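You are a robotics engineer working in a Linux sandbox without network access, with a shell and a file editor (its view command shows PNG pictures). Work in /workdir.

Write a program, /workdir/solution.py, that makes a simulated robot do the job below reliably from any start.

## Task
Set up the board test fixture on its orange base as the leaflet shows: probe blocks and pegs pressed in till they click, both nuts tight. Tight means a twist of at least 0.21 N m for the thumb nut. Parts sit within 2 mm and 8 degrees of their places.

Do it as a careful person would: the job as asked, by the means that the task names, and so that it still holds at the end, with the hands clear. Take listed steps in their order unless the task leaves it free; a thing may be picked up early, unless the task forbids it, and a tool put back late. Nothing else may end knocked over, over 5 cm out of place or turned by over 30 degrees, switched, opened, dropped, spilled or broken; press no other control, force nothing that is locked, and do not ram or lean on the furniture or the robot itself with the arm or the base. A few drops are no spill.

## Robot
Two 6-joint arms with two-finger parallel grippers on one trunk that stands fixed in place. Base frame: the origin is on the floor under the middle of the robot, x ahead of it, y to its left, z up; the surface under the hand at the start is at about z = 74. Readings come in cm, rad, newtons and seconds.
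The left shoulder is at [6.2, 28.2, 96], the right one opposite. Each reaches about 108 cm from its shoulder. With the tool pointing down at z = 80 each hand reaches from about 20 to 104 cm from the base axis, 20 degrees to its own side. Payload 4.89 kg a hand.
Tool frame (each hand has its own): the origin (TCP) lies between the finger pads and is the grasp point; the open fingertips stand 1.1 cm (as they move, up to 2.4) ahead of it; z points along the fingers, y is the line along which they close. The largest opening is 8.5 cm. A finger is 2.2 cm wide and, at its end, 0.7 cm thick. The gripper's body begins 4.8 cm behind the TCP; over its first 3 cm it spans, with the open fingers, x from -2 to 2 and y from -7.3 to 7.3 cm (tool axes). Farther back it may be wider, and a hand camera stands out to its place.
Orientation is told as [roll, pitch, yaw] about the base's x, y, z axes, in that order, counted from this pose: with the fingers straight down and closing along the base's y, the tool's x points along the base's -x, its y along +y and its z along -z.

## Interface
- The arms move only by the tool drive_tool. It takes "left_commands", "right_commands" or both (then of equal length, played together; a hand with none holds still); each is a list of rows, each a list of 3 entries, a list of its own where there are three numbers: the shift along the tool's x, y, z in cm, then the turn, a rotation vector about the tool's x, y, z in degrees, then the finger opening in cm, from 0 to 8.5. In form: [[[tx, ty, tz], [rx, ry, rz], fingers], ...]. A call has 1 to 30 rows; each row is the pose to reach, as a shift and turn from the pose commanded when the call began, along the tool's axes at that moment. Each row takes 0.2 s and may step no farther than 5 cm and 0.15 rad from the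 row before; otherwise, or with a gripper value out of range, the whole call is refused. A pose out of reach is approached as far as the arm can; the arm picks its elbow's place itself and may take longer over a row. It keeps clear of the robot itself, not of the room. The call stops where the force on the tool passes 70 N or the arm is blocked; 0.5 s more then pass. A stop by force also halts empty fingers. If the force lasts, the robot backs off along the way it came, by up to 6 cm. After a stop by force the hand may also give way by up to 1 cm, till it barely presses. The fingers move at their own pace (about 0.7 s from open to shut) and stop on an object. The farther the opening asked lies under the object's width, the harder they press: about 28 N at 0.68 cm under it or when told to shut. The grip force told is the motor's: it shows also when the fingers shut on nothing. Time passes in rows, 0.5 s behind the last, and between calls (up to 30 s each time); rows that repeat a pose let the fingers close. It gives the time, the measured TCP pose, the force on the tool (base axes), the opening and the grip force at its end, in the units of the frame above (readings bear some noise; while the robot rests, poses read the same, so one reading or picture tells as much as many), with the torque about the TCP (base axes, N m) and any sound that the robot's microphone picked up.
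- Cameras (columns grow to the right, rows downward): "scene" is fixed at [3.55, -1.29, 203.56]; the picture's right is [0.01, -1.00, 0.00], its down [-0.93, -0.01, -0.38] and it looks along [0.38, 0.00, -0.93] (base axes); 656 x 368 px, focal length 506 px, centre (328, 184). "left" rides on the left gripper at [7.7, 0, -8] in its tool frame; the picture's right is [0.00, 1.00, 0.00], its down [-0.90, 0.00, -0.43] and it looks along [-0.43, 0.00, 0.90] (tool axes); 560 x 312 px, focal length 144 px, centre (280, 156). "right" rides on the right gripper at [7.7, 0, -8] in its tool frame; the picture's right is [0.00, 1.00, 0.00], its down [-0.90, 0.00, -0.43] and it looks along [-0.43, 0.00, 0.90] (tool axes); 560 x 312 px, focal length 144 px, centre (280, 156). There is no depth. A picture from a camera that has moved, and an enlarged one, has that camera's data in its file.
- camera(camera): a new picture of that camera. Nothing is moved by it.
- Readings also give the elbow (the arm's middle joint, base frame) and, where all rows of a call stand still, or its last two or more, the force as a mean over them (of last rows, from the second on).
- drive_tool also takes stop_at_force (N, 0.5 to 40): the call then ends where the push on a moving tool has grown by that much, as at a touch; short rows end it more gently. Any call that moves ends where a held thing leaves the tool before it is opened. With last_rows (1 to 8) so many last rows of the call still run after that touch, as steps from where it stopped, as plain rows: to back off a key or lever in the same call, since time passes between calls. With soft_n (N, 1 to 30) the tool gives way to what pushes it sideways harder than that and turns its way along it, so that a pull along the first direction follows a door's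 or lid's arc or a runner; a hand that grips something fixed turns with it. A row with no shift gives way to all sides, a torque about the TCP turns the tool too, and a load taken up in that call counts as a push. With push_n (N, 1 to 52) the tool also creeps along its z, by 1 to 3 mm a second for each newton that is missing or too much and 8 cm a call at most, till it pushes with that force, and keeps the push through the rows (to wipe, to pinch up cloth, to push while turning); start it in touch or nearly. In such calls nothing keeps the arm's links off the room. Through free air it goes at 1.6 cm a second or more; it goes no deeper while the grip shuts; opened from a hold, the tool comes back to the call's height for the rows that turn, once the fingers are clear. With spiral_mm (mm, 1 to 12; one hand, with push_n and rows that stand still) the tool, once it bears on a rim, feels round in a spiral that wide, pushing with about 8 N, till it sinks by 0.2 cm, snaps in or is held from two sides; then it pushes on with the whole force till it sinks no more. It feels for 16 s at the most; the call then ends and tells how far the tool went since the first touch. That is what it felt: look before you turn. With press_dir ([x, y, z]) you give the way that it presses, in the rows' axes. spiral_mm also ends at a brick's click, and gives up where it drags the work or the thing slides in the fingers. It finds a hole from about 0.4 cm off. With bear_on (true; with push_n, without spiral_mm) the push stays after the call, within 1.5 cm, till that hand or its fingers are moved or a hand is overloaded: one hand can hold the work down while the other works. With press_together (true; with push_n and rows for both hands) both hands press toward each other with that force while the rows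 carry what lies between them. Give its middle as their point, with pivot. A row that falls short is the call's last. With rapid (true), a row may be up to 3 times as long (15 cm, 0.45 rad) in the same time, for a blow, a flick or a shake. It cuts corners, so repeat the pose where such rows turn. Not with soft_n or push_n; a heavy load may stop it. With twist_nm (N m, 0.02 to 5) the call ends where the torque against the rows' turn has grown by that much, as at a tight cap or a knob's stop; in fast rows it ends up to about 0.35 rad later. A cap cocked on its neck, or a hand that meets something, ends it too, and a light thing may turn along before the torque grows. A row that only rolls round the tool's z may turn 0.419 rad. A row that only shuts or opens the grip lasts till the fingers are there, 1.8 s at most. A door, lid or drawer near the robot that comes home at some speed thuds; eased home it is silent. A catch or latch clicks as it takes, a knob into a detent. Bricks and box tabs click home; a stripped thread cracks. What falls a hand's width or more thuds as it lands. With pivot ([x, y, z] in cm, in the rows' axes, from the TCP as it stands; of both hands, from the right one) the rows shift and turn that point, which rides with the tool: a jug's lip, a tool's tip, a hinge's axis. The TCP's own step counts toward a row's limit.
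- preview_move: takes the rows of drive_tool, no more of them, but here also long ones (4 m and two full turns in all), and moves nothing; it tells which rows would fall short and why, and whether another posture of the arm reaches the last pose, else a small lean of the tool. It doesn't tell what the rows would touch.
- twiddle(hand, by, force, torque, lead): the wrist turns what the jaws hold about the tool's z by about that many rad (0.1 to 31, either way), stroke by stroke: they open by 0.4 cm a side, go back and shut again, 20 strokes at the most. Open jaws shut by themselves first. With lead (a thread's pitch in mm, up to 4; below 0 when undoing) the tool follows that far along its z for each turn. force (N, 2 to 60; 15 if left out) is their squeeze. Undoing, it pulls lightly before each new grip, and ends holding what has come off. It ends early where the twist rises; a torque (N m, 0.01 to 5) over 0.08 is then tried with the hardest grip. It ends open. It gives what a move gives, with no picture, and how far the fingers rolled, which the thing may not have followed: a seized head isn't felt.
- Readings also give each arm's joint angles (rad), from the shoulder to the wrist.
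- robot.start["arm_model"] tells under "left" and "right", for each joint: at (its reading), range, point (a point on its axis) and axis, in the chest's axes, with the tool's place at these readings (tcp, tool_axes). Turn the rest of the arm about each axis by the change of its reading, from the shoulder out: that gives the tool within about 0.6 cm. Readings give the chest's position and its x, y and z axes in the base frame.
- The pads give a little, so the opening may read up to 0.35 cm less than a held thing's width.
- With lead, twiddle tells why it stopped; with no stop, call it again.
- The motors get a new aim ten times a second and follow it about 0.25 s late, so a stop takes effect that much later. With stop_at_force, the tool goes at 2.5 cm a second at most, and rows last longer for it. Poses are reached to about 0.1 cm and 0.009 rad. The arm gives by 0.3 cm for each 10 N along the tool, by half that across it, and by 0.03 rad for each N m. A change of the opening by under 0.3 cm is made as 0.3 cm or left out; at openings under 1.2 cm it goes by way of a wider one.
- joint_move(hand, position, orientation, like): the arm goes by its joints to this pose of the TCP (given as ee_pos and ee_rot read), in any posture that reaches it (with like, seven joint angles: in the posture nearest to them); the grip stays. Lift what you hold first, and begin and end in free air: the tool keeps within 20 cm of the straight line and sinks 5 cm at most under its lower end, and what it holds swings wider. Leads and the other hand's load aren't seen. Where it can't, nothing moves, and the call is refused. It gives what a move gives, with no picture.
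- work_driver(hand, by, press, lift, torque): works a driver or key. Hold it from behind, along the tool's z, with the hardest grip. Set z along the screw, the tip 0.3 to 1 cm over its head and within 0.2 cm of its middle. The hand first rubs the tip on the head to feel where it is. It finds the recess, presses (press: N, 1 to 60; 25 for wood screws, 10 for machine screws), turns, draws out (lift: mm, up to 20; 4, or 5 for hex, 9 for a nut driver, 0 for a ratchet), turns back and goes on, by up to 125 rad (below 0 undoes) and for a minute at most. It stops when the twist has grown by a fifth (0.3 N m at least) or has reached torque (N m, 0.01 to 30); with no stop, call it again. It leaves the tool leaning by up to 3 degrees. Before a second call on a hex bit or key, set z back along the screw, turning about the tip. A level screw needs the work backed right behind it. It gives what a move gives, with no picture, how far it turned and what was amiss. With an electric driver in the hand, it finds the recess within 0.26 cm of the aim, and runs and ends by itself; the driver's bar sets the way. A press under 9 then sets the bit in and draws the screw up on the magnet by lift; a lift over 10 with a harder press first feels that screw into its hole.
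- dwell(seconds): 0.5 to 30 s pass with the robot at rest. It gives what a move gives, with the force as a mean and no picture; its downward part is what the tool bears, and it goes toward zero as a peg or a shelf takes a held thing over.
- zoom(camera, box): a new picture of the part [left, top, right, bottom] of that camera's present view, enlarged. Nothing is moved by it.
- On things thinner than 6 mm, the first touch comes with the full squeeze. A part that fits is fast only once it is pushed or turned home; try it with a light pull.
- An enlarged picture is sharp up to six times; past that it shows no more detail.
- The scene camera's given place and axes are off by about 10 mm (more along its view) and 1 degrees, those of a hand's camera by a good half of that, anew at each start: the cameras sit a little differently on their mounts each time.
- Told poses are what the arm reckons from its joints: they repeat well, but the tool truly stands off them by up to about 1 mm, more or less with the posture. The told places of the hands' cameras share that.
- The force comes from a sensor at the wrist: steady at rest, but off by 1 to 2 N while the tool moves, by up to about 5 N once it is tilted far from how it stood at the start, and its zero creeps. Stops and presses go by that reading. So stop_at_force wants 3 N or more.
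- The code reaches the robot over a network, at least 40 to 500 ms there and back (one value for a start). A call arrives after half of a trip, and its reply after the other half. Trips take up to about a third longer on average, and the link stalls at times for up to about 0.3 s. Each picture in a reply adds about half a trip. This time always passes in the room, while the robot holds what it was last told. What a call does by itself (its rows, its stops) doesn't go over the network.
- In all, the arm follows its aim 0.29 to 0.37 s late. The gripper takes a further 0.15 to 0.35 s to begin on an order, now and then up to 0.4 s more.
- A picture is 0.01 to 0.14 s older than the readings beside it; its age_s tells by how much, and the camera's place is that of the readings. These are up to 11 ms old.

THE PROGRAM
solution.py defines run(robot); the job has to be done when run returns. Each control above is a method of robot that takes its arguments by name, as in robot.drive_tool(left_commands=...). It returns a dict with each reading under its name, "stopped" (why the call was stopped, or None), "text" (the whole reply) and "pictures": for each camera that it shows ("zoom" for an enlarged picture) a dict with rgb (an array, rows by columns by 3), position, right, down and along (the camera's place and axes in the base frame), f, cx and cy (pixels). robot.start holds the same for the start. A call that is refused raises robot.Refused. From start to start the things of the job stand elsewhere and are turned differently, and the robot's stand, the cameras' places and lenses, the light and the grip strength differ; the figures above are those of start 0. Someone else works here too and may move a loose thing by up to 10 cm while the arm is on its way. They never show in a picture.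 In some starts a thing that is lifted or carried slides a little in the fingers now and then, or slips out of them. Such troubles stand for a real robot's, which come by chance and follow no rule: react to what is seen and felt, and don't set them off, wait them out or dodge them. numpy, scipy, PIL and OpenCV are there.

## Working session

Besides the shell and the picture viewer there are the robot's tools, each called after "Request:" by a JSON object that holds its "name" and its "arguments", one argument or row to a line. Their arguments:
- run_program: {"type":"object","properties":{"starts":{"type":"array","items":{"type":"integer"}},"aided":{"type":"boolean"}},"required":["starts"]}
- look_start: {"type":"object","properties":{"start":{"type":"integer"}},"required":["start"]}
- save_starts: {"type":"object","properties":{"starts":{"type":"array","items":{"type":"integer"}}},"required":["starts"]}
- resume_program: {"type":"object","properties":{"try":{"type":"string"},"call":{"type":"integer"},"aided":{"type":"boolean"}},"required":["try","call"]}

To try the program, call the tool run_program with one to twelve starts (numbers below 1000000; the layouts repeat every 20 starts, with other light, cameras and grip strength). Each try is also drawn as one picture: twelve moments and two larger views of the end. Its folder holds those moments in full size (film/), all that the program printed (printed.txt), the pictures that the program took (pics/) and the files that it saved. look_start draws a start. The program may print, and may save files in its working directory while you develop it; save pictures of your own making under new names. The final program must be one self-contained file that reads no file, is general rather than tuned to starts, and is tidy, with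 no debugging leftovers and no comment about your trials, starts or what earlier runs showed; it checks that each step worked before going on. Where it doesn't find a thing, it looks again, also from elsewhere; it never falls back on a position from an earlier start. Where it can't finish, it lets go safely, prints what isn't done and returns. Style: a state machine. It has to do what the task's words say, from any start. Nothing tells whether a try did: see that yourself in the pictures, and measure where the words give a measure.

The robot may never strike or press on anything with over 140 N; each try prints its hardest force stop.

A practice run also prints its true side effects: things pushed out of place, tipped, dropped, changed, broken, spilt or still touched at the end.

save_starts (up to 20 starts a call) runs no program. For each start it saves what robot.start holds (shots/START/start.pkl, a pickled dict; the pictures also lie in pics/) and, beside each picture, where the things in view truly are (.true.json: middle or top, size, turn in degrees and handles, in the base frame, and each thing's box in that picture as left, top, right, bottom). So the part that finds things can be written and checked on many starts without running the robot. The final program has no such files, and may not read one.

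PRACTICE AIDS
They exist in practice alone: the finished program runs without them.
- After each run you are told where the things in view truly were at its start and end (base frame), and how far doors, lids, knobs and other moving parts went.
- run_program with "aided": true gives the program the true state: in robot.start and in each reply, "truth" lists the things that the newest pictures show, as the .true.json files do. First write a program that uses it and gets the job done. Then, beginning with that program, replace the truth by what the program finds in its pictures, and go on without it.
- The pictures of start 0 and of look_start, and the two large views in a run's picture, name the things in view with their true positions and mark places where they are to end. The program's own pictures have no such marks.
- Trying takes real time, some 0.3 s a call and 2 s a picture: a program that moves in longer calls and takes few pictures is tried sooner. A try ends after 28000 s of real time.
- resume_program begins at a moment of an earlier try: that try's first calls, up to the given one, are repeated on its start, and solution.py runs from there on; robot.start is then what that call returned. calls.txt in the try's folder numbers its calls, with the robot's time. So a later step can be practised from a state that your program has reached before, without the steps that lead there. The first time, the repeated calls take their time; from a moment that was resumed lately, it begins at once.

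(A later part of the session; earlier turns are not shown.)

```bash
cd /workdir && cat src/20_vision.py src/30_find.py
```

```text
# ---------------------------------------------------------------- pictures and fitting

def sample(image, uv):
    """Bilinear values of an image at pixel places of any array shape."""
    flat_uv = np.clip(uv.reshape(-1, 2) - 0.5, -9999, 9999).astype(np.float32)
    count = len(flat_uv)
    grid = np.zeros((count // 1024 + 1, 1024, 2), np.float32)
    grid.reshape(-1, 2)[:count] = flat_uv
    values = cv2.remap(image, grid, None, cv2.INTER_LINEAR, borderMode=cv2.BORDER_CONSTANT)
    return values.reshape((-1,) + image.shape[2:])[:count].reshape(uv.shape[:-1] + image.shape[2:])


class Lens:
    """What is learnt about one camera: how it truly sits on its mount, and its colour cast."""

    def __init__(self):
        self.offset, self.base_views = np.eye(4), []
        self.gains = np.ones(3, np.float32)


class View:
    """One picture with its camera's place; screens are the fingers that stand in it."""

    def __init__(self, picture, lens, screens=()):
        self.rgb, self.lens, self.screens = np.asarray(picture["rgb"]), lens, list(screens)
        u, _, vt = np.linalg.svd(np.array([picture["right"], picture["down"], picture["along"]], float).T)
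        self.told = pose(picture["position"], u @ vt)
        self.f, self.centre = float(picture["f"]), np.array([picture["cx"], picture["cy"]], float)
        self.size = np.array(self.rgb.shape[1::-1])
        self.tensors, self.smooth = {}, None

    @property
    def T(self):
        return self.told @ self.lens.offset

    @property
    def eye(self):
        return self.T[:3, 3]

    def image(self):
        """The picture without its colour cast, scaled so that the bench is about 1."""
        if self.smooth is None:
            self.smooth = cv2.GaussianBlur(self.rgb.astype(np.float32), (0, 0), 0.7) / 120
        return self.smooth * self.lens.gains

    def project(self, points, T=None):
        T = self.T if T is None else T
        q = (points - T[:3, 3]) @ T[:3, :3]
        return q[..., :2] / np.maximum(q[..., 2:], 1e-3) * self.f + self.centre

    def ray(self, uv):
        uv = (np.asarray(uv, float) - self.centre) / self.f
        return np.concatenate([uv, np.ones(uv.shape[:-1] + (1,))], -1) @ self.T[:3, :3].T

    def on_level(self, uv, z):
        d = self.ray(uv)
        return self.eye + d * ((z - self.eye[2]) / d[..., 2:])

    def scale(self, point):
        """Pixels for one cm at a point."""
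        T = self.T
        return self.f / max((point - T[:3, 3]) @ T[:3, 2], 1.0)

    def shows(self, points, solids=(), margin=2):
        points = np.atleast_2d(points)
        uv, eye = self.project(points), self.eye
        seen = ((uv > margin) & (uv < self.size - margin)).all(-1)
        for solid in itertools.chain(self.screens, solids):
            if seen.any():
                seen &= ~solid.hides(points, eye)
        return seen

    def colours(self, points):
        return sample(self.image(), self.project(points))

    def glares(self, points):
        return sample(self.rgb, self.project(points)).max(-1) > 248

    def outline(self, shape, T, solids=()):
        """World points and tangents of the shape's edges that show in this picture."""
        edges = shape.outline(carry(inverse(T), self.eye))
        points, tangents = carry(T, edges[:, :3]), edges[:, 3:] @ T[:3, :3].T
        seen = self.shows(points, solids, 4) if len(points) else np.zeros(0, bool)
        return points[seen], tangents[seen]

    def normals(self, points, tangents):
        uv = self.project(points)
        t = unit(self.project(points + 0.01 * tangents) - uv)
        return uv, np.stack([t[..., 1], -t[..., 0]], -1)

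    def edge_strength(self, uv, n, blur):
        """From 0 to 1: how well an edge with these normals shows at these pixels."""
        blur = max(1, round(blur * 2)) / 2
        if blur not in self.tensors:
            image = cv2.GaussianBlur(np.sqrt(self.image() + 0.02), (0, 0), blur)
            gain = math.hypot(blur, 1.2) * 2.5 / 8
            gx, gy = (cv2.Sobel(image, cv2.CV_32F, k, 1 - k) * gain for k in (1, 0))
            self.tensors[blur] = np.stack([(gx * gx).mean(2), (gx * gy).mean(2), (gy * gy).mean(2)], -1)
        t = sample(self.tensors[blur], uv)
        across = t[..., 0] * n[..., 0] ** 2 + 2 * t[..., 1] * n[..., 0] * n[..., 1] + t[..., 2] * n[..., 1] ** 2
        step = np.sqrt(np.maximum(across - 2 * (t[..., 0] + t[..., 2] - across), 0))
        return step / (step + 0.08)

    def find_edges(self, points, tangents, reach):
        """For each model point the picture's edge within reach (pixels): place, normal, weight."""
        uv, n = self.normals(points, tangents)
        s = np.arange(-reach - 1.5, reach + 1.6, 0.5)
        along = np.stack([-n[:, 1], n[:, 0]], -1)
        grid = uv[:, None] + s[None, :, None] * n[:, None]
        image = self.image()
        profile = sum(sample(image, grid + k * along[:, None]) for k in (-1.5, 0, 1.5)) / 3
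        step, s = norm(profile[:, 4:] - profile[:, :-4], axis=2), s[2:-2]
        peak = (step[:, 1:-1] >= step[:, :-2]) & (step[:, 1:-1] > step[:, 2:])
        worth = np.where(peak, np.sqrt(step[:, 1:-1]) * (1 - 0.5 * (s[1:-1] / (reach + 1)) ** 2), 0)
        k, rows = worth.argmax(1) + 1, np.arange(len(uv))
        a, b, c = step[rows, k - 1], step[rows, k], step[rows, k + 1]
        offset = s[k] + 0.25 * np.clip((a - c) / np.minimum(a - 2 * b + c, -1e-6), -1, 1)
        inside = ((grid[:, [0, -1]] > 1) & (grid[:, [0, -1]] < self.size - 1)).all((1, 2))
        weight = np.clip((b - 0.04) / 0.15, 0, 1) * (worth.max(1) > 0) * inside
        return uv + offset[:, None] * n, n, weight


def snap(view, shape, T, radius, solids=(), normal=UP):
    """The pose, slid by up to radius in the plane with this normal, where the edges show best."""
    points, tangents = view.outline(shape, T, solids)
    if len(points) < 8:
        return T
    keep = slice(None, None, len(points) // 120 + 1)
    uv, n = view.normals(points[keep], tangents[keep])
    middle = points.mean(0)
    reach = radius * view.scale(middle)
    step = max(1.0, reach / 16)
    s = np.arange(-round(reach / step), round(reach / step) + 1) * step
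    shifts = np.stack(np.meshgrid(s, s), -1).reshape(-1, 2)
    score = view.edge_strength(uv + shifts[:, None], n, 0.6 * step + 0.4).mean(1)
    ray = view.ray(view.project(middle) + shifts[np.argmax(score - 0.02 * norm(shifts, axis=1) / reach)])
    return shifted(T, view.eye + ray * ((middle - view.eye) @ normal) / (ray @ normal) - middle)


ANY_WAY = (3, 3, 3, 0.5, 0.5, 0.5)
ON_LEVEL = (3, 3, 0, 0, 0, 0.5)


def fit(views, shape, T, freedom, solids=(), reaches=(0.25, 0.12, 0.06, 0.04), axes=np.eye(3)):
    """Fits a pose to the pictures' edges; gives it with the share of the edges that agree.

    Freedom tells how far the pose may be off along and about the axes; 0 fixes that way.
    """
    freedom, total, share = np.array(freedom, float), np.zeros(6), 0.0
    free = freedom > 0
    for reach in reaches:
        found = []
        for view in views:
            points, tangents = view.outline(shape, T, solids)
            if len(points) >= 6:
                pixels = max(2.0, reach * view.scale(points.mean(0)))
                found.append((view, carry(inverse(T), points), pixels) + view.find_edges(points, tangents, pixels))
        if not found:
            return T, 0.0
        for _ in range(4):
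            rows, misses, weights, agree = [], [], [], []
            for view, own, pixels, uv, n, weight in found:
                C, points = view.T, carry(T, own)
                q = (points - C[:3, 3]) @ C[:3, :3]
                miss = ((q[:, :2] / q[:, 2:] * view.f + view.centre - uv) * n).sum(1)
                g = (np.c_[n, -(n * q[:, :2]).sum(1) / q[:, 2]] * view.f / q[:, 2:]) @ C[:3, :3].T
                rows.append(np.c_[g @ axes, np.cross(points - T[:3, 3], g) @ axes])
                misses.append(miss)
                weights.append(weight / (1 + (miss / (0.3 * pixels)) ** 2) ** 2 * min(1.0, 30 / len(miss)))
                agree.append((weight > 0.1) & (np.abs(miss) < max(1.0, 0.03 * view.f / q[:, 2].mean())))
            J, miss, w = np.vstack(rows)[:, free], np.concatenate(misses), np.concatenate(weights)
            prior = 1 / freedom[free] ** 2
            step = np.zeros(6)
            step[free] = -np.linalg.solve(J.T @ (J * w[:, None]) + np.diag(prior), J.T @ (w * miss) + prior * total[free])
            total += step
            T = pose(T[:3, 3] + axes @ step[:3], turn(axes @ step[3:]) @ T[:3, :3])
            share = float(np.concatenate(agree).mean())
    return T, share


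def calibrate(views, base):
    """Finds how a hand camera sits on its mount from its views of the base; gives the base's pose or None."""
    lens = views[0].lens

    def unpack(x):
        return pose(x[:3], turn(x[3:6])), flat(x[6], x[7], TABLE_Z + BASE_HEIGHT, x[8])

    def misses(x):
        offset, T = unpack(x)
        edges = [((view.project(carry(T, own), view.told @ offset) - uv) * n).sum(1) * weight
                 for view, own, uv, n, weight in found]
        return np.concatenate(edges + [x[:3], x[3:6] / 0.01])

    x = np.r_[np.zeros(6), base[:2, 3], yaw_of(base)]
    for radius, reaches in ((2.0, (0.6, 0.45, 0.3, 0.2)), (1.0, (0.3, 0.2)), (0.4, (0.2,))):
        found = []
        for view in views:
            T = snap(view, BASE, base, radius)
            T, _ = fit([view], BASE, T, (3, 3, 2, 0.02, 0.02, 0.1), reaches=reaches)
            T, share = fit([view], BASE, T, (1, 1, 1, 0.1, 0.1, 0.1))
            points, tangents = view.outline(BASE, T)
            if share > 0.6 and len(points) > 120 and gap(T, base) < 2 * radius:
                found.append((view, carry(inverse(T), points)) + view.find_edges(points, tangents, 2.0))
        if len(found) < 2:
            return None
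        best = least_squares(misses, x, loss="soft_l1", f_scale=0.5)
        x = best.x
        lens.offset, base = unpack(x)
    yaws = [yaw_and_lean(view.tool[:3, :3])[0] for view, *_ in found]
    return base if len(found) >= 4 and np.ptp(yaws) > 1.1 and np.median(np.abs(best.fun)) < 1.0 else None


# ---------------------------------------------------------------- finding the parts

# Each colour as ramps: its hue with the spread, then saturation and value as (none, full) or (none, full, full, none).
COLOURS = {"red": ((358, 12), (0.2, 0.4), (0.15, 0.3)),
           "orange": ((21, 11), (0.2, 0.4), (0.15, 0.3)),
           "yellow": ((47, 13), (0.2, 0.4), (0.15, 0.3)),
           "green": ((135, 32), (0.2, 0.4), (0.15, 0.3)),
           "blue": ((220, 25), (0.2, 0.4), (0.15, 0.3)),
           "reddish": ((3, 20), (0.1, 0.3), (0.1, 0.2)),
           "cream": ((42, 30), (0.02, 0.07, 0.3, 0.45), (0.45, 0.7)),
           "white": (None, (-1, 0, 0.2, 0.35), (0.7, 1.0)),
           "slate": (None, (-1, 0, 0.15, 0.3), (-1, 0, 0.95, 1.15)),
           "dark": (None, (-1, 0), (-1, 0, 0.62, 0.85)),
           "not dark": (None, (-1, 0), (0.45, 0.7))}


def likeness(rgb, colour):
    """From 0 to 1: how much the values look like a named colour."""
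    hsv = cv2.cvtColor(np.maximum(rgb, 1e-4).astype(np.float32).reshape(1, -1, 3), cv2.COLOR_RGB2HSV).reshape(rgb.shape)
    hue, *ramps = COLOURS[colour]
    like = 1.0 if hue is None else np.clip(1.5 - np.abs((hsv[..., 0] - hue[0] + 180) % 360 - 180) / hue[1], 0, 1)
    for k, ramp in enumerate(ramps, 1):
        like = like * np.interp(hsv[..., k], ramp, (0, 1, 1, 0)[:len(ramp)])
    return like


def balance(views, base):
    """Takes a camera's colour cast and exposure out, by the bench around the base."""
    grid = np.array([(x, y, 0) for x in range(-20, 12) for y in range(-34, 36)]) + (*base[:2, 3], TABLE_Z)
    colours = np.vstack([view.colours(grid[view.shows(grid)]) for view in views if view.shows(grid).any()])
    tints = colours / np.maximum(colours.mean(1, keepdims=True), 0.01)
    off = norm(tints - np.median(tints, 0), axis=1)
    views[0].lens.gains *= (0.97, 1.01, 1.02) / np.median(colours[off <= max(0.05, np.percentile(off, 20))], 0)


def blobs(mask, least=1):
    """Middles and areas of a mask's patches."""
    _, _, stats, middles = cv2.connectedComponentsWithStats(mask.astype(np.uint8))
    keep = stats[1:, 4] >= least
    return middles[1:][keep] + 0.5, stats[1:, 4][keep]


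def colour_spots(view, colour, z, low, high):
    """Places at height z of the patches of a colour whose area lies between low and high (cm2)."""
    middles, areas = blobs(likeness(view.image(), colour) > 0.5, 3)
    spots = []
    for uv, area in zip(middles, areas):
        if view.ray(uv)[2] < -0.3:
            p, px, py = view.on_level(uv + np.array([[0, 0], [1, 0], [0, 1]]), z)
            if low < area * norm(np.cross(px - p, py - p)) < high:
                spots.append(p)
    return spots


def find_base(view, table):
    """The base's pose from its coloured slot marks, or None."""
    z = table + BASE_HEIGHT
    spots = {colour: colour_spots(view, colour, z, 1.5, 9) for colour in ("green", "blue", "yellow")}
    marks = {colour: [(x + i, y + j, 0) for i, j in corners(0.62, 1.15)] for colour, (x, y) in SLOTS.items()}
    marks["orange"] = [(x, y, 0) for x in (-6, -3, 0, 3, 6, 9.5) for y in (-4.5, 4.5)]
    best, best_score = None, 0.6
    for one, other in itertools.combinations(spots, 2):
        own = np.subtract(SLOTS[other], SLOTS[one])
        for a, b in itertools.product(spots[one], spots[other]):
            if abs(norm(b - a) / norm(own) - 1) < 0.2:
                yaw = math.atan2(b[1] - a[1], b[0] - a[0]) - math.atan2(own[1], own[0])
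                T = pose((a + b) / 2 - turn_z(yaw) @ np.r_[np.add(SLOTS[one], SLOTS[other]) / 2, 0], turn_z(yaw))
                score = np.mean([likeness(view.colours(carry(T, p)), colour).mean() for colour, p in marks.items()])
                if score > best_score:
                    best, best_score = T, score
    if best is None:
        return None
    return fit([view], BASE, best, (3, 3, 1, 0, 0, 0.5), reaches=(0.6, 0.4, 0.25, 0.15))[0]


class Chart:
    """A grid over a part of the bench, on which pictures are laid as seen from above."""

    def __init__(self, low, high, pitch=0.15):
        self.low, self.pitch = np.array(low[:2], float), pitch
        x, y = (np.arange(low[k], high[k], pitch) for k in (0, 1))
        self.xy = np.stack(np.meshgrid(x, y, indexing="ij"), -1)
        self.size = self.xy.shape[:2]

    def cells(self, points):
        return np.round((np.asarray(points)[..., :2] - self.low) / self.pitch).astype(int)

    def covers(self, points):
        """The cells under the points' hull."""
        mask = np.zeros(self.size, np.uint8)
        cv2.fillConvexPoly(mask, cv2.convexHull(self.cells(points)[:, ::-1].astype(np.int32)), 1)
        return mask > 0

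    def ground(self, supports):
        """The height of what a thing would rest on, for each cell."""
        z = np.full(self.size, TABLE_Z)
        for solid in supports:
            points = solid.corners()
            z = np.where(self.covers(points), np.maximum(z, points[:, 2].max()), z)
        return z

    def layers(self, views, z, solids):
        """For each view that shows some of the surface z: its window, colours and weights."""
        points = np.dstack([self.xy, np.broadcast_to(z, self.size)])
        coarse = points[::5, ::5]
        for view in views:
            seen = view.shows(coarse.reshape(-1, 3), solids, 6).reshape(coarse.shape[:2])
            if seen.sum() > 20:
                weight = seen * (unit(view.eye - coarse)[..., 2] ** 2 * view.f / norm(view.eye - coarse, axis=-1)) ** 2
                weight = cv2.erode(weight.astype(np.float32), np.ones((2, 2)))
                i, j = np.nonzero(seen)
                window = np.s_[5 * i.min():5 * i.max() + 1, 5 * j.min():5 * j.max() + 1]
                yield window, view.colours(points[window]), weight.repeat(5, 0).repeat(5, 1)[window]

    def mosaic(self, views, z, solids):
        """The colours on the surface z, and which cells were seen."""
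        colours, total = np.zeros(self.size + (3,), np.float32), np.zeros(self.size, np.float32)
        for window, layer, weight in self.layers(views, z, solids):
            colours[window] += layer * weight[..., None] ** 2
            total[window] += weight ** 2
        return colours / np.maximum(total, 1e-6)[..., None], total > 0

    def patches(self, mask, least):
        """The places of each patch of the mask that is at least so large (cm2), the largest first."""
        count, labels, stats, _ = cv2.connectedComponentsWithStats(mask.astype(np.uint8))
        order = sorted(range(1, count), key=lambda k: -stats[k, 4])
        return [self.xy[labels == k] for k in order if stats[k, 4] * self.pitch ** 2 >= least]

    def edge_field(self, views, z, solids):
        """The edges on the surface z as complex numbers: strength, and twice the normal's angle."""
        field, total = np.zeros(self.size, np.complex64), np.zeros(self.size, np.float32)
        for window, colours, weight in self.layers(views, z, solids):
            image = cv2.GaussianBlur(np.sqrt(colours + 0.02), (0, 0), 0.6)
            slope = cv2.Sobel(image, cv2.CV_32F, 0, 1) + 1j * cv2.Sobel(image, cv2.CV_32F, 1, 0)
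            edge = (slope ** 2).mean(2)
            step = np.sqrt(np.abs(edge)) / 3
            field[window] += weight * edge / (9 * (step + 1e-6) * (step + 0.05))
            total[window] += weight
        return field / np.maximum(total, 1e-6)


def sweep(chart, views, shape, rest, yaws, ground, solids, count):
    """The poses that best match the pictures' edges, of a shape that rests as given at any place and yaw."""
    middle = carry(rest, shape.middle)
    edges = shape.outline(carry(inverse(rest), middle + (0, 0.01, 500)))
    points, tangents = carry(rest, edges[:, :3]), edges[:, 3:] @ rest[:3, :3].T
    level = np.median(points[:, 2])
    keep = (np.abs(points[:, 2] - level) < 0.7) & (np.abs(tangents[:, 2]) < 0.9)
    points, angles = points[keep] - middle, np.arctan2(tangents[keep, 1], tangents[keep, 0])
    size = [fft.next_fast_len(n) for n in chart.size]
    spectrum = fft.fft2(chart.edge_field(views, ground + level, solids), size)
    best, best_yaw = np.zeros(size, np.float32), np.zeros(size, np.float32)
    for yaw in yaws:
        pattern = np.zeros(size, np.complex64)
        cells = np.round((points @ turn_z(yaw).T)[:, :2] / chart.pitch).astype(int) % size
        np.add.at(pattern, tuple(cells.T), -np.exp(2j * (angles + yaw)) / len(angles))
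        score = fft.ifft2(spectrum * fft.fft2(pattern).conj()).real
        best_yaw[score > best] = yaw
        best = np.maximum(best, score)
    best = best[:chart.size[0], :chart.size[1]]
    peaks = np.argwhere((best == cv2.dilate(best, np.ones((7, 7)))) & (best > 0.15))
    peaks = peaks[np.argsort(-best[tuple(peaks.T)])][:count]
    return [(float(best[i, j]), flat(*chart.xy[i, j], ground[i, j], best_yaw[i, j]) @ shifted(rest, -middle * (1, 1, 0)))
            for i, j in peaks]


def best_views(views, point, count):
    """The views that show a point largest."""
    showing = [view for view in views if view.shows(point, margin=12)[0]]
    return sorted(showing, key=lambda view: norm(view.eye - point) / view.f)[:count]


def colour_match(views, kind, T, solids):
    """From 0 to 1: how well the kind's colours show at this pose."""
    matches = []
    for colour, own in kind.marks:
        points = carry(T, own)
        seen = [(view, view.shows(points, solids)) for view in views]
        likes = [np.maximum(likeness(view.colours(points[shown]), colour), 0.7 * view.glares(points[shown])).mean()
                 for view, shown in seen if shown.any()]
        matches.append(np.mean(sorted(likes)[len(likes) // 2:]) if likes else 0.5)
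    return float(np.mean(matches))


def edge_match(views, shape, T, solids):
    """From 0 to 1: how well the shape's edges show at this pose; less where most of them are out of sight."""
    strengths, in_sight = [], 0.0
    for view in views:
        points, tangents = view.outline(shape, T, solids)
        if len(points) >= 6:
            strengths.append(view.edge_strength(*view.normals(points, tangents), 1.0))
            in_sight = max(in_sight, len(points) / len(shape.outline(carry(inverse(T), view.eye))))
    return float(np.concatenate(strengths).mean()) * min(1.0, in_sight / 0.6) ** 2 if strengths else 0.0


def board_guesses(views):
    """Poses of the board, at any tilt, from the corners of its green; glare may hide one end."""
    for view in views:
        image = view.image()
        green = (likeness(image, "green") > 0.5) & (image[..., 1] - image[..., 2] > 0.4 * (image[..., 1] - image[..., 0]))
        green = cv2.morphologyEx(green.astype(np.uint8), cv2.MORPH_CLOSE, np.ones((5, 5)))
        for contour in cv2.findContours(green, cv2.RETR_EXTERNAL, cv2.CHAIN_APPROX_SIMPLE)[0]:
            hull = cv2.convexHull(contour)
            if len(hull) < 4 or cv2.contourArea(contour) < max(300, 0.4 * cv2.contourArea(hull)):
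                continue
            uv = cv2.approxPolyN(hull.astype(np.float32), 4).reshape(-1, 2) + 0.5
            if len(uv) != 4 or view.ray(uv)[:, 2].max() > -0.2:
                continue
            places = view.on_level(uv, TABLE_Z + 2)
            sides = np.roll(places, -1, 0) - places
            order = np.arange(4) if np.cross(sides[0], sides[1])[2] < 0 else np.arange(4)[::-1]
            if norm(places[order[1]] - places[order[0]]) > norm(places[order[2]] - places[order[1]]):
                order = np.roll(order, 1)
            if not 35 < norm(np.cross(sides[0], sides[1])) < 140:
                continue
            rays = ((uv[order] - view.centre) / view.f).astype(float)
            for low, high in ((-6.8, 6.8), (-4.5, 6.8), (-6.8, 4.5)):
                own = np.array([(high, 2.8, 0), (high, -2.8, 0), (low, -2.8, 0), (low, 2.8, 0)])
                for spin, shift in zip(*cv2.solvePnPGeneric(own, rays, np.eye(3), None, flags=cv2.SOLVEPNP_IPPE)[1:3]):
                    T = view.T @ pose(shift.ravel(), turn(spin))
                    if np.isfinite(T).all() and tilt_of(T) < 0.9 and -3 < T[2, 3] - TABLE_Z < 11:
                        T, share = fit([view], BOARD, T, ANY_WAY, reaches=(0.5, 0.35, 0.2, 0.1))
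                        if share > 0.55 and tilt_of(T) < 0.9:
                            yield T
```

```bash
cd /workdir && cat src/35_bench.py src/40_arm.py
```

```text
# ---------------------------------------------------------------- what lies on the bench

TABLE = Solid(pose((60, 0, TABLE_Z - 5)), (200, 200, 5))
LEAFLET_LEAN = rad(28)
TALL_CLUTTER, LOW_CLUTTER = 24.0, 2.1
LIKELY, SURE = 0.28, 0.52


class Thing:
    """One thing of a kind at a pose."""

    def __init__(self, kind, T, score=1.0):
        self.kind, self.T, self.score = kind, T, score

    @property
    def solids(self):
        return moved(self.kind.shape.solids, self.T)

    @property
    def middle(self):
        return carry(self.T, self.kind.shape.middle)

    def span(self, margin):
        """Points that a picture of the thing has to hold."""
        points = carry(self.T, self.kind.shape.corners)
        return np.vstack([points + margin * step for step in np.vstack([np.eye(3), -np.eye(3)])[[0, 1, 3, 4]]])

    def top(self, margin):
        """The corners of the top of its first solid, with a margin."""
        solid = self.solids[0]
        return carry(solid.T, [(x, y, solid.half[2]) for x, y in corners(*(solid.half[:2] + margin))])

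    def balls(self, count=None):
        """The thing's first so many solids as balls that fill them."""
        balls = []
        for solid in self.solids[:count]:
            radius = max(solid.half.min(), 0.2)
            spans = [np.linspace(-room, room, 1 + math.ceil(room / max(radius, 0.8)))
                     for room in np.maximum(solid.half - radius, 0)]
            balls += [np.r_[carry(solid.T, point), radius] for point in itertools.product(*spans)]
        return np.array(balls)


def slab(points, height):
    """The upright box over some places on the bench."""
    (x, y), size, angle = cv2.minAreaRect(points.astype(np.float32))
    if np.prod(np.ptp(points, axis=0)) < 1.2 * np.prod(size):
        (x, y), size, angle = (points.min(0) + points.max(0)) / 2, np.ptp(points, axis=0), 0
    return Solid(flat(x, y, TABLE_Z + height / 2, rad(angle)), (size[0] / 2, size[1] / 2, height / 2))


def leaning_sheet(points):
    """The leaflet, from the places that it covers: it leans away from the straight near edge of them."""
    near = np.array([(points[points[:, 1] == y, 0].min(), y) for y in np.unique(points[:, 1])[::3]])
    lines = [(a, unit(b - a)) for a, b in zip(near, near[len(near) // 4:])]
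    offs = [np.abs((near - a) @ (-d[1], d[0])) for a, d in lines]
    foot = near[max(offs, key=lambda off: (off < 0.5).sum()) < 0.5]
    along = unit(np.r_[np.polyfit(foot[:, 1], foot[:, 0], 1)[0], 1, 0])
    up = np.cross(along, UP) * math.sin(LEAFLET_LEAN) + UP * math.cos(LEAFLET_LEAN)
    T = pose((*(foot[0] + foot[-1]) / 2, TABLE_Z), np.c_[np.cross(along, up), along, up])
    return box(2, 0, 2.3, max(22.0, norm(foot[-1] - foot[0]) / 2 + 1), 0, 32).moved(T)


class Bench:
    """The fixture with what is fitted to it, the loose things, and all else that is in the way."""

    def __init__(self, base):
        self.base, self.fitted, self.loose = base, [], []
        self.clutter, self.free_spots, self.refuted = [], [], []
        self.chart = Chart(base[:3, 3] - (32, 48, 0), base[:3, 3] + (32, 58, 0))

    def fixture(self):
        """The base with the fitted parts as one shape."""
        edges = [np.c_[carry(part.T, part.kind.shape.edges[:, :3]), part.kind.shape.edges[:, 3:] @ part.T[:3, :3].T]
                 for part in self.fitted if part.kind in (BOARD_KIND, BRIDGE_KIND)]
        return Shape(BASE.solids + [solid for part in self.fitted for solid in part.solids], [BASE.edges] + edges[-1:])

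    def solids(self, but=None):
        return moved(self.fixture().solids, self.base) + [solid for thing in self.loose if thing is not but
                                                          for solid in thing.solids]

    def obstacles(self, but=None):
        """All that is in the way; low clutter can't be as high as marked where the thing itself lies."""
        return self.solids(but) + [solid for solid in self.clutter if but is None or solid.half[2] > LOW_CLUTTER
                                   or clearance(but.balls(1), [solid]) > -0.1]

    def all_of(self, kind):
        return [thing for thing in self.loose if thing.kind is kind]

    def sockets(self, kind):
        """The tray's places in which parts of a kind stand."""
        row = 0 if kind is POST_KIND else -TRAY_PITCH if kind.shape is BLOCK else None
        return [tray.T @ flat(x, row, 0, PI / 2) for tray in self.all_of(TRAY_KIND) for x in TRAY_ROWS if row is not None]

    def ground(self):
        """The height of the level tops on which a small part can lie."""
        tops = [BASE.solids[0].moved(self.base)]
        tops += [part.solids[0].moved(self.base) for part in self.fitted if part.kind in (BOARD_KIND, BRIDGE_KIND)]
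        tops += [thing.solids[0] for thing in self.loose if thing.kind in (TRAY_KIND, PLATE_KIND, BRIDGE_KIND)]
        return self.chart.ground(tops)

    def rate(self, views, kind, T, freedom, solids, shape=None):
        """A thing near this pose, fitted to the pictures and scored by its edges and colours."""
        shape = shape or kind.shape
        views = best_views(views, carry(T, shape.middle), 4)
        T, share = fit(views, shape, T, freedom, solids, reaches=(0.3, 0.2, 0.1))
        ways = [T, T @ HALF_TURN] if kind in (BASE_KIND, BOARD_KIND, PLATE_KIND) else [T]
        colours = [colour_match(views, kind, way, solids) for way in ways]
        score = math.sqrt(share * edge_match(views, shape, T, solids)) * max(colours)
        thing = Thing(kind, ways[int(np.argmax(colours))], score)
        thing.score *= 0.6 ** sum(kind is other and norm(place - thing.middle) < 1.0 for other, place in self.refuted)
        return thing

    def candidates(self, views, kind, count, ground):
        solids = self.solids()
        sockets = self.sockets(kind)
        found = [self.rate(views, kind, T, (0.1, 0.1, 0, 0, 0, 0.02), solids) for T in sockets]
        for rest, yaws in kind.rests[1 if kind is POST_KIND or kind.shape is BLOCK else 0:]:
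            if sum(thing.score > SURE for thing in found) < count:
                found += [self.rate(views, kind, T, ON_LEVEL, solids)
                          for _, T in sweep(self.chart, views, kind.shape, rest, yaws, ground, solids, 2 * count + 6)]
        if kind is BOARD_KIND:
            found += [self.rate(views, kind, T, ANY_WAY, solids) for T in board_guesses(views)]
        return found

    def accept(self, candidates, counts):
        """Takes the best candidates that don't overlap what is known."""
        for thing in sorted(candidates, key=lambda one: -one.score):
            if thing.score > LIKELY and len(self.all_of(thing.kind)) < counts[thing.kind]:
                if clearance(thing.balls(1), self.solids()) > -0.45:
                    self.loose.append(thing)

    def follow_base(self, views, radius=0.0):
        """Fits the base anew near its known pose; tells whether it was there."""
        shape, solids = self.fixture(), [solid for thing in self.loose for solid in thing.solids]
        T = snap(views[0], shape, self.base, radius, solids) if radius else self.base
        T, share = fit(views, shape, T, ON_LEVEL, solids, reaches=(0.4, 0.25, 0.12, 0.06))
        if share > 0.5:
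            self.base = T
        return share > 0.5

    def follow_fixture(self, views, radius):
        """As follow_base, and fits the bridge as well, since it has some play on its studs."""
        if not self.follow_base(views, radius):
            return False
        for part in self.fitted:
            if part.kind is BRIDGE_KIND:
                above = [solid for other in self.fitted if other.T[2, 3] > part.T[2, 3] for solid in other.solids]
                T, share = fit(views, BRIDGE, self.base @ part.T, (0.3, 0.3, 0, 0, 0, 0.02),
                               moved(above + BASE.solids, self.base))
                part.T = inverse(self.base) @ T if share > 0.5 else part.T
        return True

    def refit(self, thing, views):
        """Fits a loose thing anew from close by; tells whether it is still there."""
        kind, solids = thing.kind, self.solids(thing)
        starts = [thing.T] + [snap(view, kind.shape, thing.T, 0.8, solids) for view in views[-1:]]
        level = (1, 1, 0, 0, 0, 0.3)
        found = [(self.rate(views, kind, T, freedom, solids), freedom) for T in starts for freedom in (level, ANY_WAY)]
        best, freedom = max(found, key=lambda one: one[0].score * (1.15 if one[1] is level and kind is not BOARD_KIND else 1))
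        if best.score < LIKELY or norm(best.middle - thing.middle) > 1.5:
            self.refuted.append((kind, thing.middle))
            return False
        thing.T, thing.score = fit(views, kind.shape, best.T, freedom, solids, reaches=(0.08, 0.05))[0], best.score
        return True

    def misfit(self, thing, views):
        """Fits a part that should be in its place, and gives how far off it is; None if it isn't there."""
        place, solids = thing.T, self.solids()
        found = [self.rate(views, thing.kind, shifted(place, z * UP), (0.1, 0.1, 0.5, 0, 0, 0.05), solids)
                 for z in (0, 0.45, 0.9)]
        best = max(found, key=lambda one: one.score)
        thing.score = best.score
        if best.score < LIKELY or (thing.kind is BOARD_KIND and best.T[:3, 0] @ place[:3, 0] < 0):
            return None
        thing.T = best.T
        return gap(best.T, place)

    def lift(self, thing):
        """Notes that a thing has been taken up; what a large one lay on stays behind."""
        self.loose.remove(thing)
        if thing.kind in (BOARD_KIND, BRIDGE_KIND) and thing.T[2, 3] > TABLE_Z + 1.5:
            self.clutter.append(slab(thing.top(0)[:, :2], LOW_CLUTTER))

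    def take_stock(self, views, counts):
        """Finds the fixture and the loose things anew; counts tells how many of each kind are still loose."""
        self.loose, table = [], self.chart.ground([])
        if not self.follow_base(best_views(views, self.base[:3, 3], 4)):
            found = [self.rate(views, BASE_KIND, T, ON_LEVEL, [], self.fixture())
                     for _, T in sweep(self.chart, views, self.fixture(), *BASE_KIND.rests[0], table, [], 5)]
            self.base = max(found, key=lambda one: one.score).T if found else self.base
        large = [TRAY_KIND, BRIDGE_KIND, PLATE_KIND, BOARD_KIND]
        counts = {TRAY_KIND: 1, PLATE_KIND: 1, **counts}
        for kind in large:
            if counts.get(kind):
                self.accept(self.candidates(views, kind, 1, table), counts)
        ground = self.ground()
        self.accept([thing for kind, count in counts.items() if count and kind not in large
                     for thing in self.candidates(views, kind, count, ground)], counts)
        self.map_clutter(views)

    def map_clutter(self, views):
        """Marks large things that aren't parts as obstacles, and notes where the bench is bare."""
        chart, solids = self.chart, self.solids()
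        colours, seen = chart.mosaic(views, TABLE_Z, solids)
        known = np.any([chart.covers(solid.corners()) for solid in solids], 0)
        other = seen & (cv2.dilate(known.astype(np.uint8), np.ones((5, 5))) == 0)
        value, whole = colours.max(2), np.ones((9, 9))
        white = other & ((value > 1.6) | ((value > 1.15) & (colours[..., 0] > colours[..., 2])))
        white = cv2.morphologyEx(cv2.medianBlur(white.astype(np.uint8), 3), cv2.MORPH_CLOSE, whole)
        self.clutter = [leaning_sheet(points) if np.ptp(points[:, 1]) > 30 else slab(points, TALL_CLUTTER)
                        for points in chart.patches(white, 30) if points[:, 0].mean() > self.base[0, 3]]
        nearby = cv2.medianBlur(np.clip(value * 100, 0, 255).astype(np.uint8), 121) / 100
        tint = colours / np.maximum(colours.mean(2, keepdims=True), 0.01)
        dark = other & (value < 0.75 * nearby) & (np.ptp(tint, axis=2) < 0.12)
        self.clutter += [slab(points, LOW_CLUTTER)
                         for points in chart.patches(cv2.morphologyEx(dark.astype(np.uint8), cv2.MORPH_OPEN, whole), 8)
                         if np.ptp(points, axis=0).max() < 20]
        bare = other & (np.abs(value / np.maximum(nearby, 0.1) - 1) < 0.2) & (norm(tint - (0.97, 1.01, 1.02), axis=2) < 0.06)
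        room = cv2.distanceTransform(np.pad(cv2.medianBlur(bare.astype(np.uint8), 3), 1), cv2.DIST_L2, 3)[1:-1, 1:-1]
        self.free_spots = chart.xy[::14, ::14][room[::14, ::14] * chart.pitch > 4.0]

# ---------------------------------------------------------------- the arms

class Trouble(Exception):
    """A step did not go as meant."""


def read_pose(reply, side):
    return pose(reply[side + "_ee_pos"], Rotation.from_euler("xyz", reply[side + "_ee_rot"]).as_matrix() @ FINGERS_DOWN)


class Arm:
    """One arm with its hand and camera."""

    def __init__(self, robot, side):
        start = robot.start
        self.robot, self.side, self.lens = robot, side, Lens()
        self.load = None  # the held part, at its pose in the tool frame
        self.clicks = 0
        self.inward = 1 if side == "right" else -1
        model = start["arm_model"][side]
        points = np.array(model["point"], float)
        self.root = points[0] + start["chest position"]
        self.ranges = np.array(model["range"], float)[[0, 1, 3, 4, 5, 6]]
        axis, tool_z = np.array(model["axis"][1]), np.array(model["tool_axes"][2])
        in_plane = points - np.outer(points @ axis, axis)
        self.upper, self.fore = norm(in_plane[3] - in_plane[1]), norm(in_plane[4] - in_plane[3])
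        self.aside = abs((points[5] - points[0]) @ axis)
        self.ahead = abs((points[6] - points[5]) @ model["axis"][5])
        self.length = (np.array(model["tcp"]) - points[5]) @ tool_z
        self.note(start)
        self.aim, self.opening = self.T, min(self.width, 8.5)
        first = View(start["pictures"][side], self.lens)
        self.mount, self.wide = inverse(self.T) @ first.told, first

    def note(self, reply):
        side = self.side
        self.reply, self.T = reply, read_pose(reply, side)
        self.width, self.squeeze = reply[side + "_width"], reply[side + "_grasp_force"]
        self.force = np.array(reply.get(side + "_mean force", reply[side + "_wrist_force"]), float)
        self.clicks += "snap" in reply.get("text", "")

    # kinematics

    def posture(self, T):
        """The pan angle, the least room to a joint limit, and the wrist as balls; None out of reach."""
        z, s = T[:3, 2], self.inward
        wrist = T[:3, 3] - self.length * z
        d = wrist - self.root
        away = math.hypot(d[0], d[1])
        if away < self.aside + 8:
            return None
        pan = math.atan2(d[1], d[0]) - s * math.asin(self.aside / away)
        e, n = heading(pan), heading(pan + PI / 2)
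        ze, zn = z @ e, z @ n
        if abs(zn) > 0.93:
            return None
        link = unit(-z[2] * e + ze * UP)
        knee = wrist - self.ahead * link
        a, h = (knee - self.root) @ e, knee[2] - self.root[2]
        cosine = (a * a + h * h - self.upper ** 2 - self.fore ** 2) / (2 * self.upper * self.fore)
        if abs(cosine) > 0.97:
            return None
        elbow = math.acos(cosine)
        lift = math.atan2(a, h) - math.atan2(self.fore * math.sin(elbow), self.upper + self.fore * cosine)
        bend = lift + elbow + math.atan2(link[2], link @ e)
        roll = math.atan2(link @ T[:3, 1], -link @ T[:3, 0])
        angles = np.array([pan, lift, elbow, bend, math.acos(zn), roll])
        room = min((angles - self.ranges[:, 0]).min(), (self.ranges[:, 1] - angles).min())
        outer = knee - s * self.aside * n
        joint = self.root + self.upper * (math.sin(lift) * e + math.cos(lift) * UP)
        balls = [np.r_[c, 5.2] for c in (wrist, wrist - 2 * z, (wrist + knee) / 2, knee, knee - 2 * link,
                                         (knee + outer) / 2, outer, outer - 2 * s * n)]
        balls += [np.r_[outer + k * (joint - outer), 4.5] for k in (0.2, 0.4, 0.6)]
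        return pan, room, np.array(balls), roll

    def within_reach(self, T):
        """The pose, drawn back toward the shoulder as far as needed."""
        back = unit((self.root - T[:3, 3]) * (1, 1, 0))
        poses = (shifted(T, k * back) for k in range(25))
        return next((one for one in poses if self.posture(one) is not None), T)

    def unwound(self, T):
        """The pose's yaw, counted on as the last joint counts it, and its lean."""
        yaw, lean = yaw_and_lean(T[:3, :3])
        posture = self.posture(T)
        near = 0.0 if posture is None else posture[0] - posture[3]
        return near + wrap(yaw - near), lean

    def between(self, A, B, speed=1.0):
        """Poses from A to B, one for each row, that never wind the last joint past its end."""
        (yaw0, lean0), (yaw1, lean1) = self.unwound(A), self.unwound(B)
        leaning = norm(lean1 - lean0)
        roll_only = gap(A, B) < 0.01 and leaning < 0.002
        count = max(1, math.ceil(max(gap(A, B) / 4.6, (abs(yaw1 - yaw0) + leaning) / (0.4 if roll_only else 0.14))
                                 / speed))
        return [pose(A[:3, 3] + s * (B[:3, 3] - A[:3, 3]), hand_turn(yaw0 + s * (yaw1 - yaw0), lean0 + s * (lean1 - lean0)))
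                for s in np.arange(1, count + 1) / count]

    def path(self, goals, speed=1.0):
        """The rows' poses through the goals, with a pause at each corner."""
        poses = [self.aim]
        for goal in goals:
            poses += self.between(poses[-1], goal, speed) + [goal]
        return poses[1:-1]

    # motion

    def rows(self, poses, opening):
        steps = [inverse(self.aim) @ T for T in poses]
        return [[step[:3, 3].tolist(), np.degrees(turn_vector(step[:3, :3])).tolist(), float(np.clip(opening, 0, 8.5))]
                for step in steps]

    def drive(self, poses, opening=None, **options):
        """Runs through the poses; gives why the arm was stopped, or None."""
        opening = self.opening if opening is None else opening
        while poses:
            some = list(itertools.takewhile(lambda T: norm(turn_vector(self.aim[:3, :3].T @ T[:3, :3])) < 2.7, poses[:30]))
            poses = poses[len(some):]
            reply = self.robot.drive_tool(**{self.side + "_commands": self.rows(some, opening)}, **options)
            self.note(reply)
            self.opening, self.aim = opening, some[-1]
            if reply["stopped"] or options.keys() & {"push_n", "soft_n"}:
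                self.aim = self.T
            if reply["stopped"]:
                return reply["stopped"]
        return None

    def go(self, *goals, opening=None, speed=1.0):
        """Moves through free air."""
        stopped = self.drive(self.path(goals, speed), opening)
        if stopped:
            raise Trouble(f"the {self.side} arm was stopped: {stopped}")
        self.reckon()
        if gap(self.T, goals[-1]) > 1.5:
            raise Trouble(f"the {self.side} arm fell short of its aim")

    def reckon(self):
        """Draws the reckoned command toward the measured pose, which only scatters about the true command."""
        off = inverse(self.aim) @ self.T
        shift, spin = off[:3, 3], turn_vector(off[:3, :3])
        self.aim = self.aim @ pose(shift * (1 if norm(shift) > 0.15 else 0.35), turn(spin * (1 if norm(spin) > 0.01 else 0.35)))

    def settle(self, T, speed=1.0):
        """Moves to a pose and takes out what it missed it by."""
        for _ in range(3):
            self.go(T, speed=speed)
            if norm((self.T - T)[:2, 3]) < 0.06 and gap(self.T, T) < 0.1:
                break

    def grip(self, opening):
        return self.drive([self.aim], opening)

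    def lower(self, z, levels, force):
        """Goes straight down to z or till the force is met, slowly near these levels."""
        heights = [self.aim[2, 3]]
        while heights[-1] > z:
            near = min(abs(heights[-1] - 0.2 - level) for level in levels) < 0.9
            heights.append(max(z, heights[-1] - (0.13 if near else 0.45)))
        return self.drive([shifted(self.aim, (h - heights[0]) * UP) for h in heights[1:]], stop_at_force=force)

    def feel_round(self, push):
        """Presses down and feels round in a spiral for a hole."""
        self.drive([self.aim] * 2, push_n=push, spiral_mm=4, press_dir=(self.aim[:3, :3].T @ -UP).tolist())

    def twiddle(self, **options):
        self.note(self.robot.twiddle(hand=self.side, **options))
        self.aim, self.opening = self.T, min(self.width, 8.5)

    # seeing

    def camera_at(self, T):
        return T @ self.mount @ self.lens.offset

    def viewpoint(self, point, R, distance, above=0.2):
        """The tool pose with these axes from which the camera sees the point just above its middle."""
        C = R @ self.mount[:3, :3]
        return pose(point - distance * (C @ unit((0, -above, 1))) - R @ self.mount[:3, 3], R)

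    def look(self, points=None, at_load=False):
        """A picture, enlarged as far as these points allow."""
        size = self.wide.size
        zoom = 1.0
        if points is not None:
            uv = self.wide.project(np.atleast_2d(points), self.camera_at(self.T))
            low, high = np.clip(uv.min(0), 0, size), np.clip(uv.max(0), 0, size)
            zoom = min(6.0, (size / np.maximum(high - low, 1)).min())
        if zoom < 1.1:
            picture = self.robot.camera(camera=self.side)["pictures"][self.side]
        else:
            span = np.ceil(size / zoom)
            corner = np.clip(np.round((low + high - span) / 2), 0, size - span)
            window = [int(v) for v in np.r_[corner, corner + span]]
            picture = self.robot.zoom(camera=self.side, box=window)["pictures"]["zoom"]
        view = View(picture, self.lens)
        view.tool = view.told @ inverse(self.mount)
        view.screens = moved(hand_solids(self.width) + (self.load.solids if self.load and not at_load else []), view.tool)
        return view


def around(point, radius):
    """Six points that span a ball."""
    return np.asarray(point, float) + radius * np.vstack([np.eye(3), -np.eye(3)])


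def go_together(goals):
    """Moves both arms through free air at once; goals maps each arm to its pose."""
    paths = {arm: arm.path([goal]) for arm, goal in goals.items()}
    count = max(len(path) for path in paths.values())
    for k in range(0, count, 20):
        some = {arm: (path + [path[-1]] * (count - len(path)))[k:k + 20] for arm, path in paths.items()}
        robot = next(iter(goals)).robot
        reply = robot.drive_tool(**{arm.side + "_commands": arm.rows(poses, arm.opening) for arm, poses in some.items()})
        for arm, poses in some.items():
            arm.note(reply)
            arm.aim = arm.T if reply["stopped"] else poses[-1]
            arm.reckon()
        if reply["stopped"]:
            raise Trouble(f"the arms were stopped: {reply['stopped']}")
```

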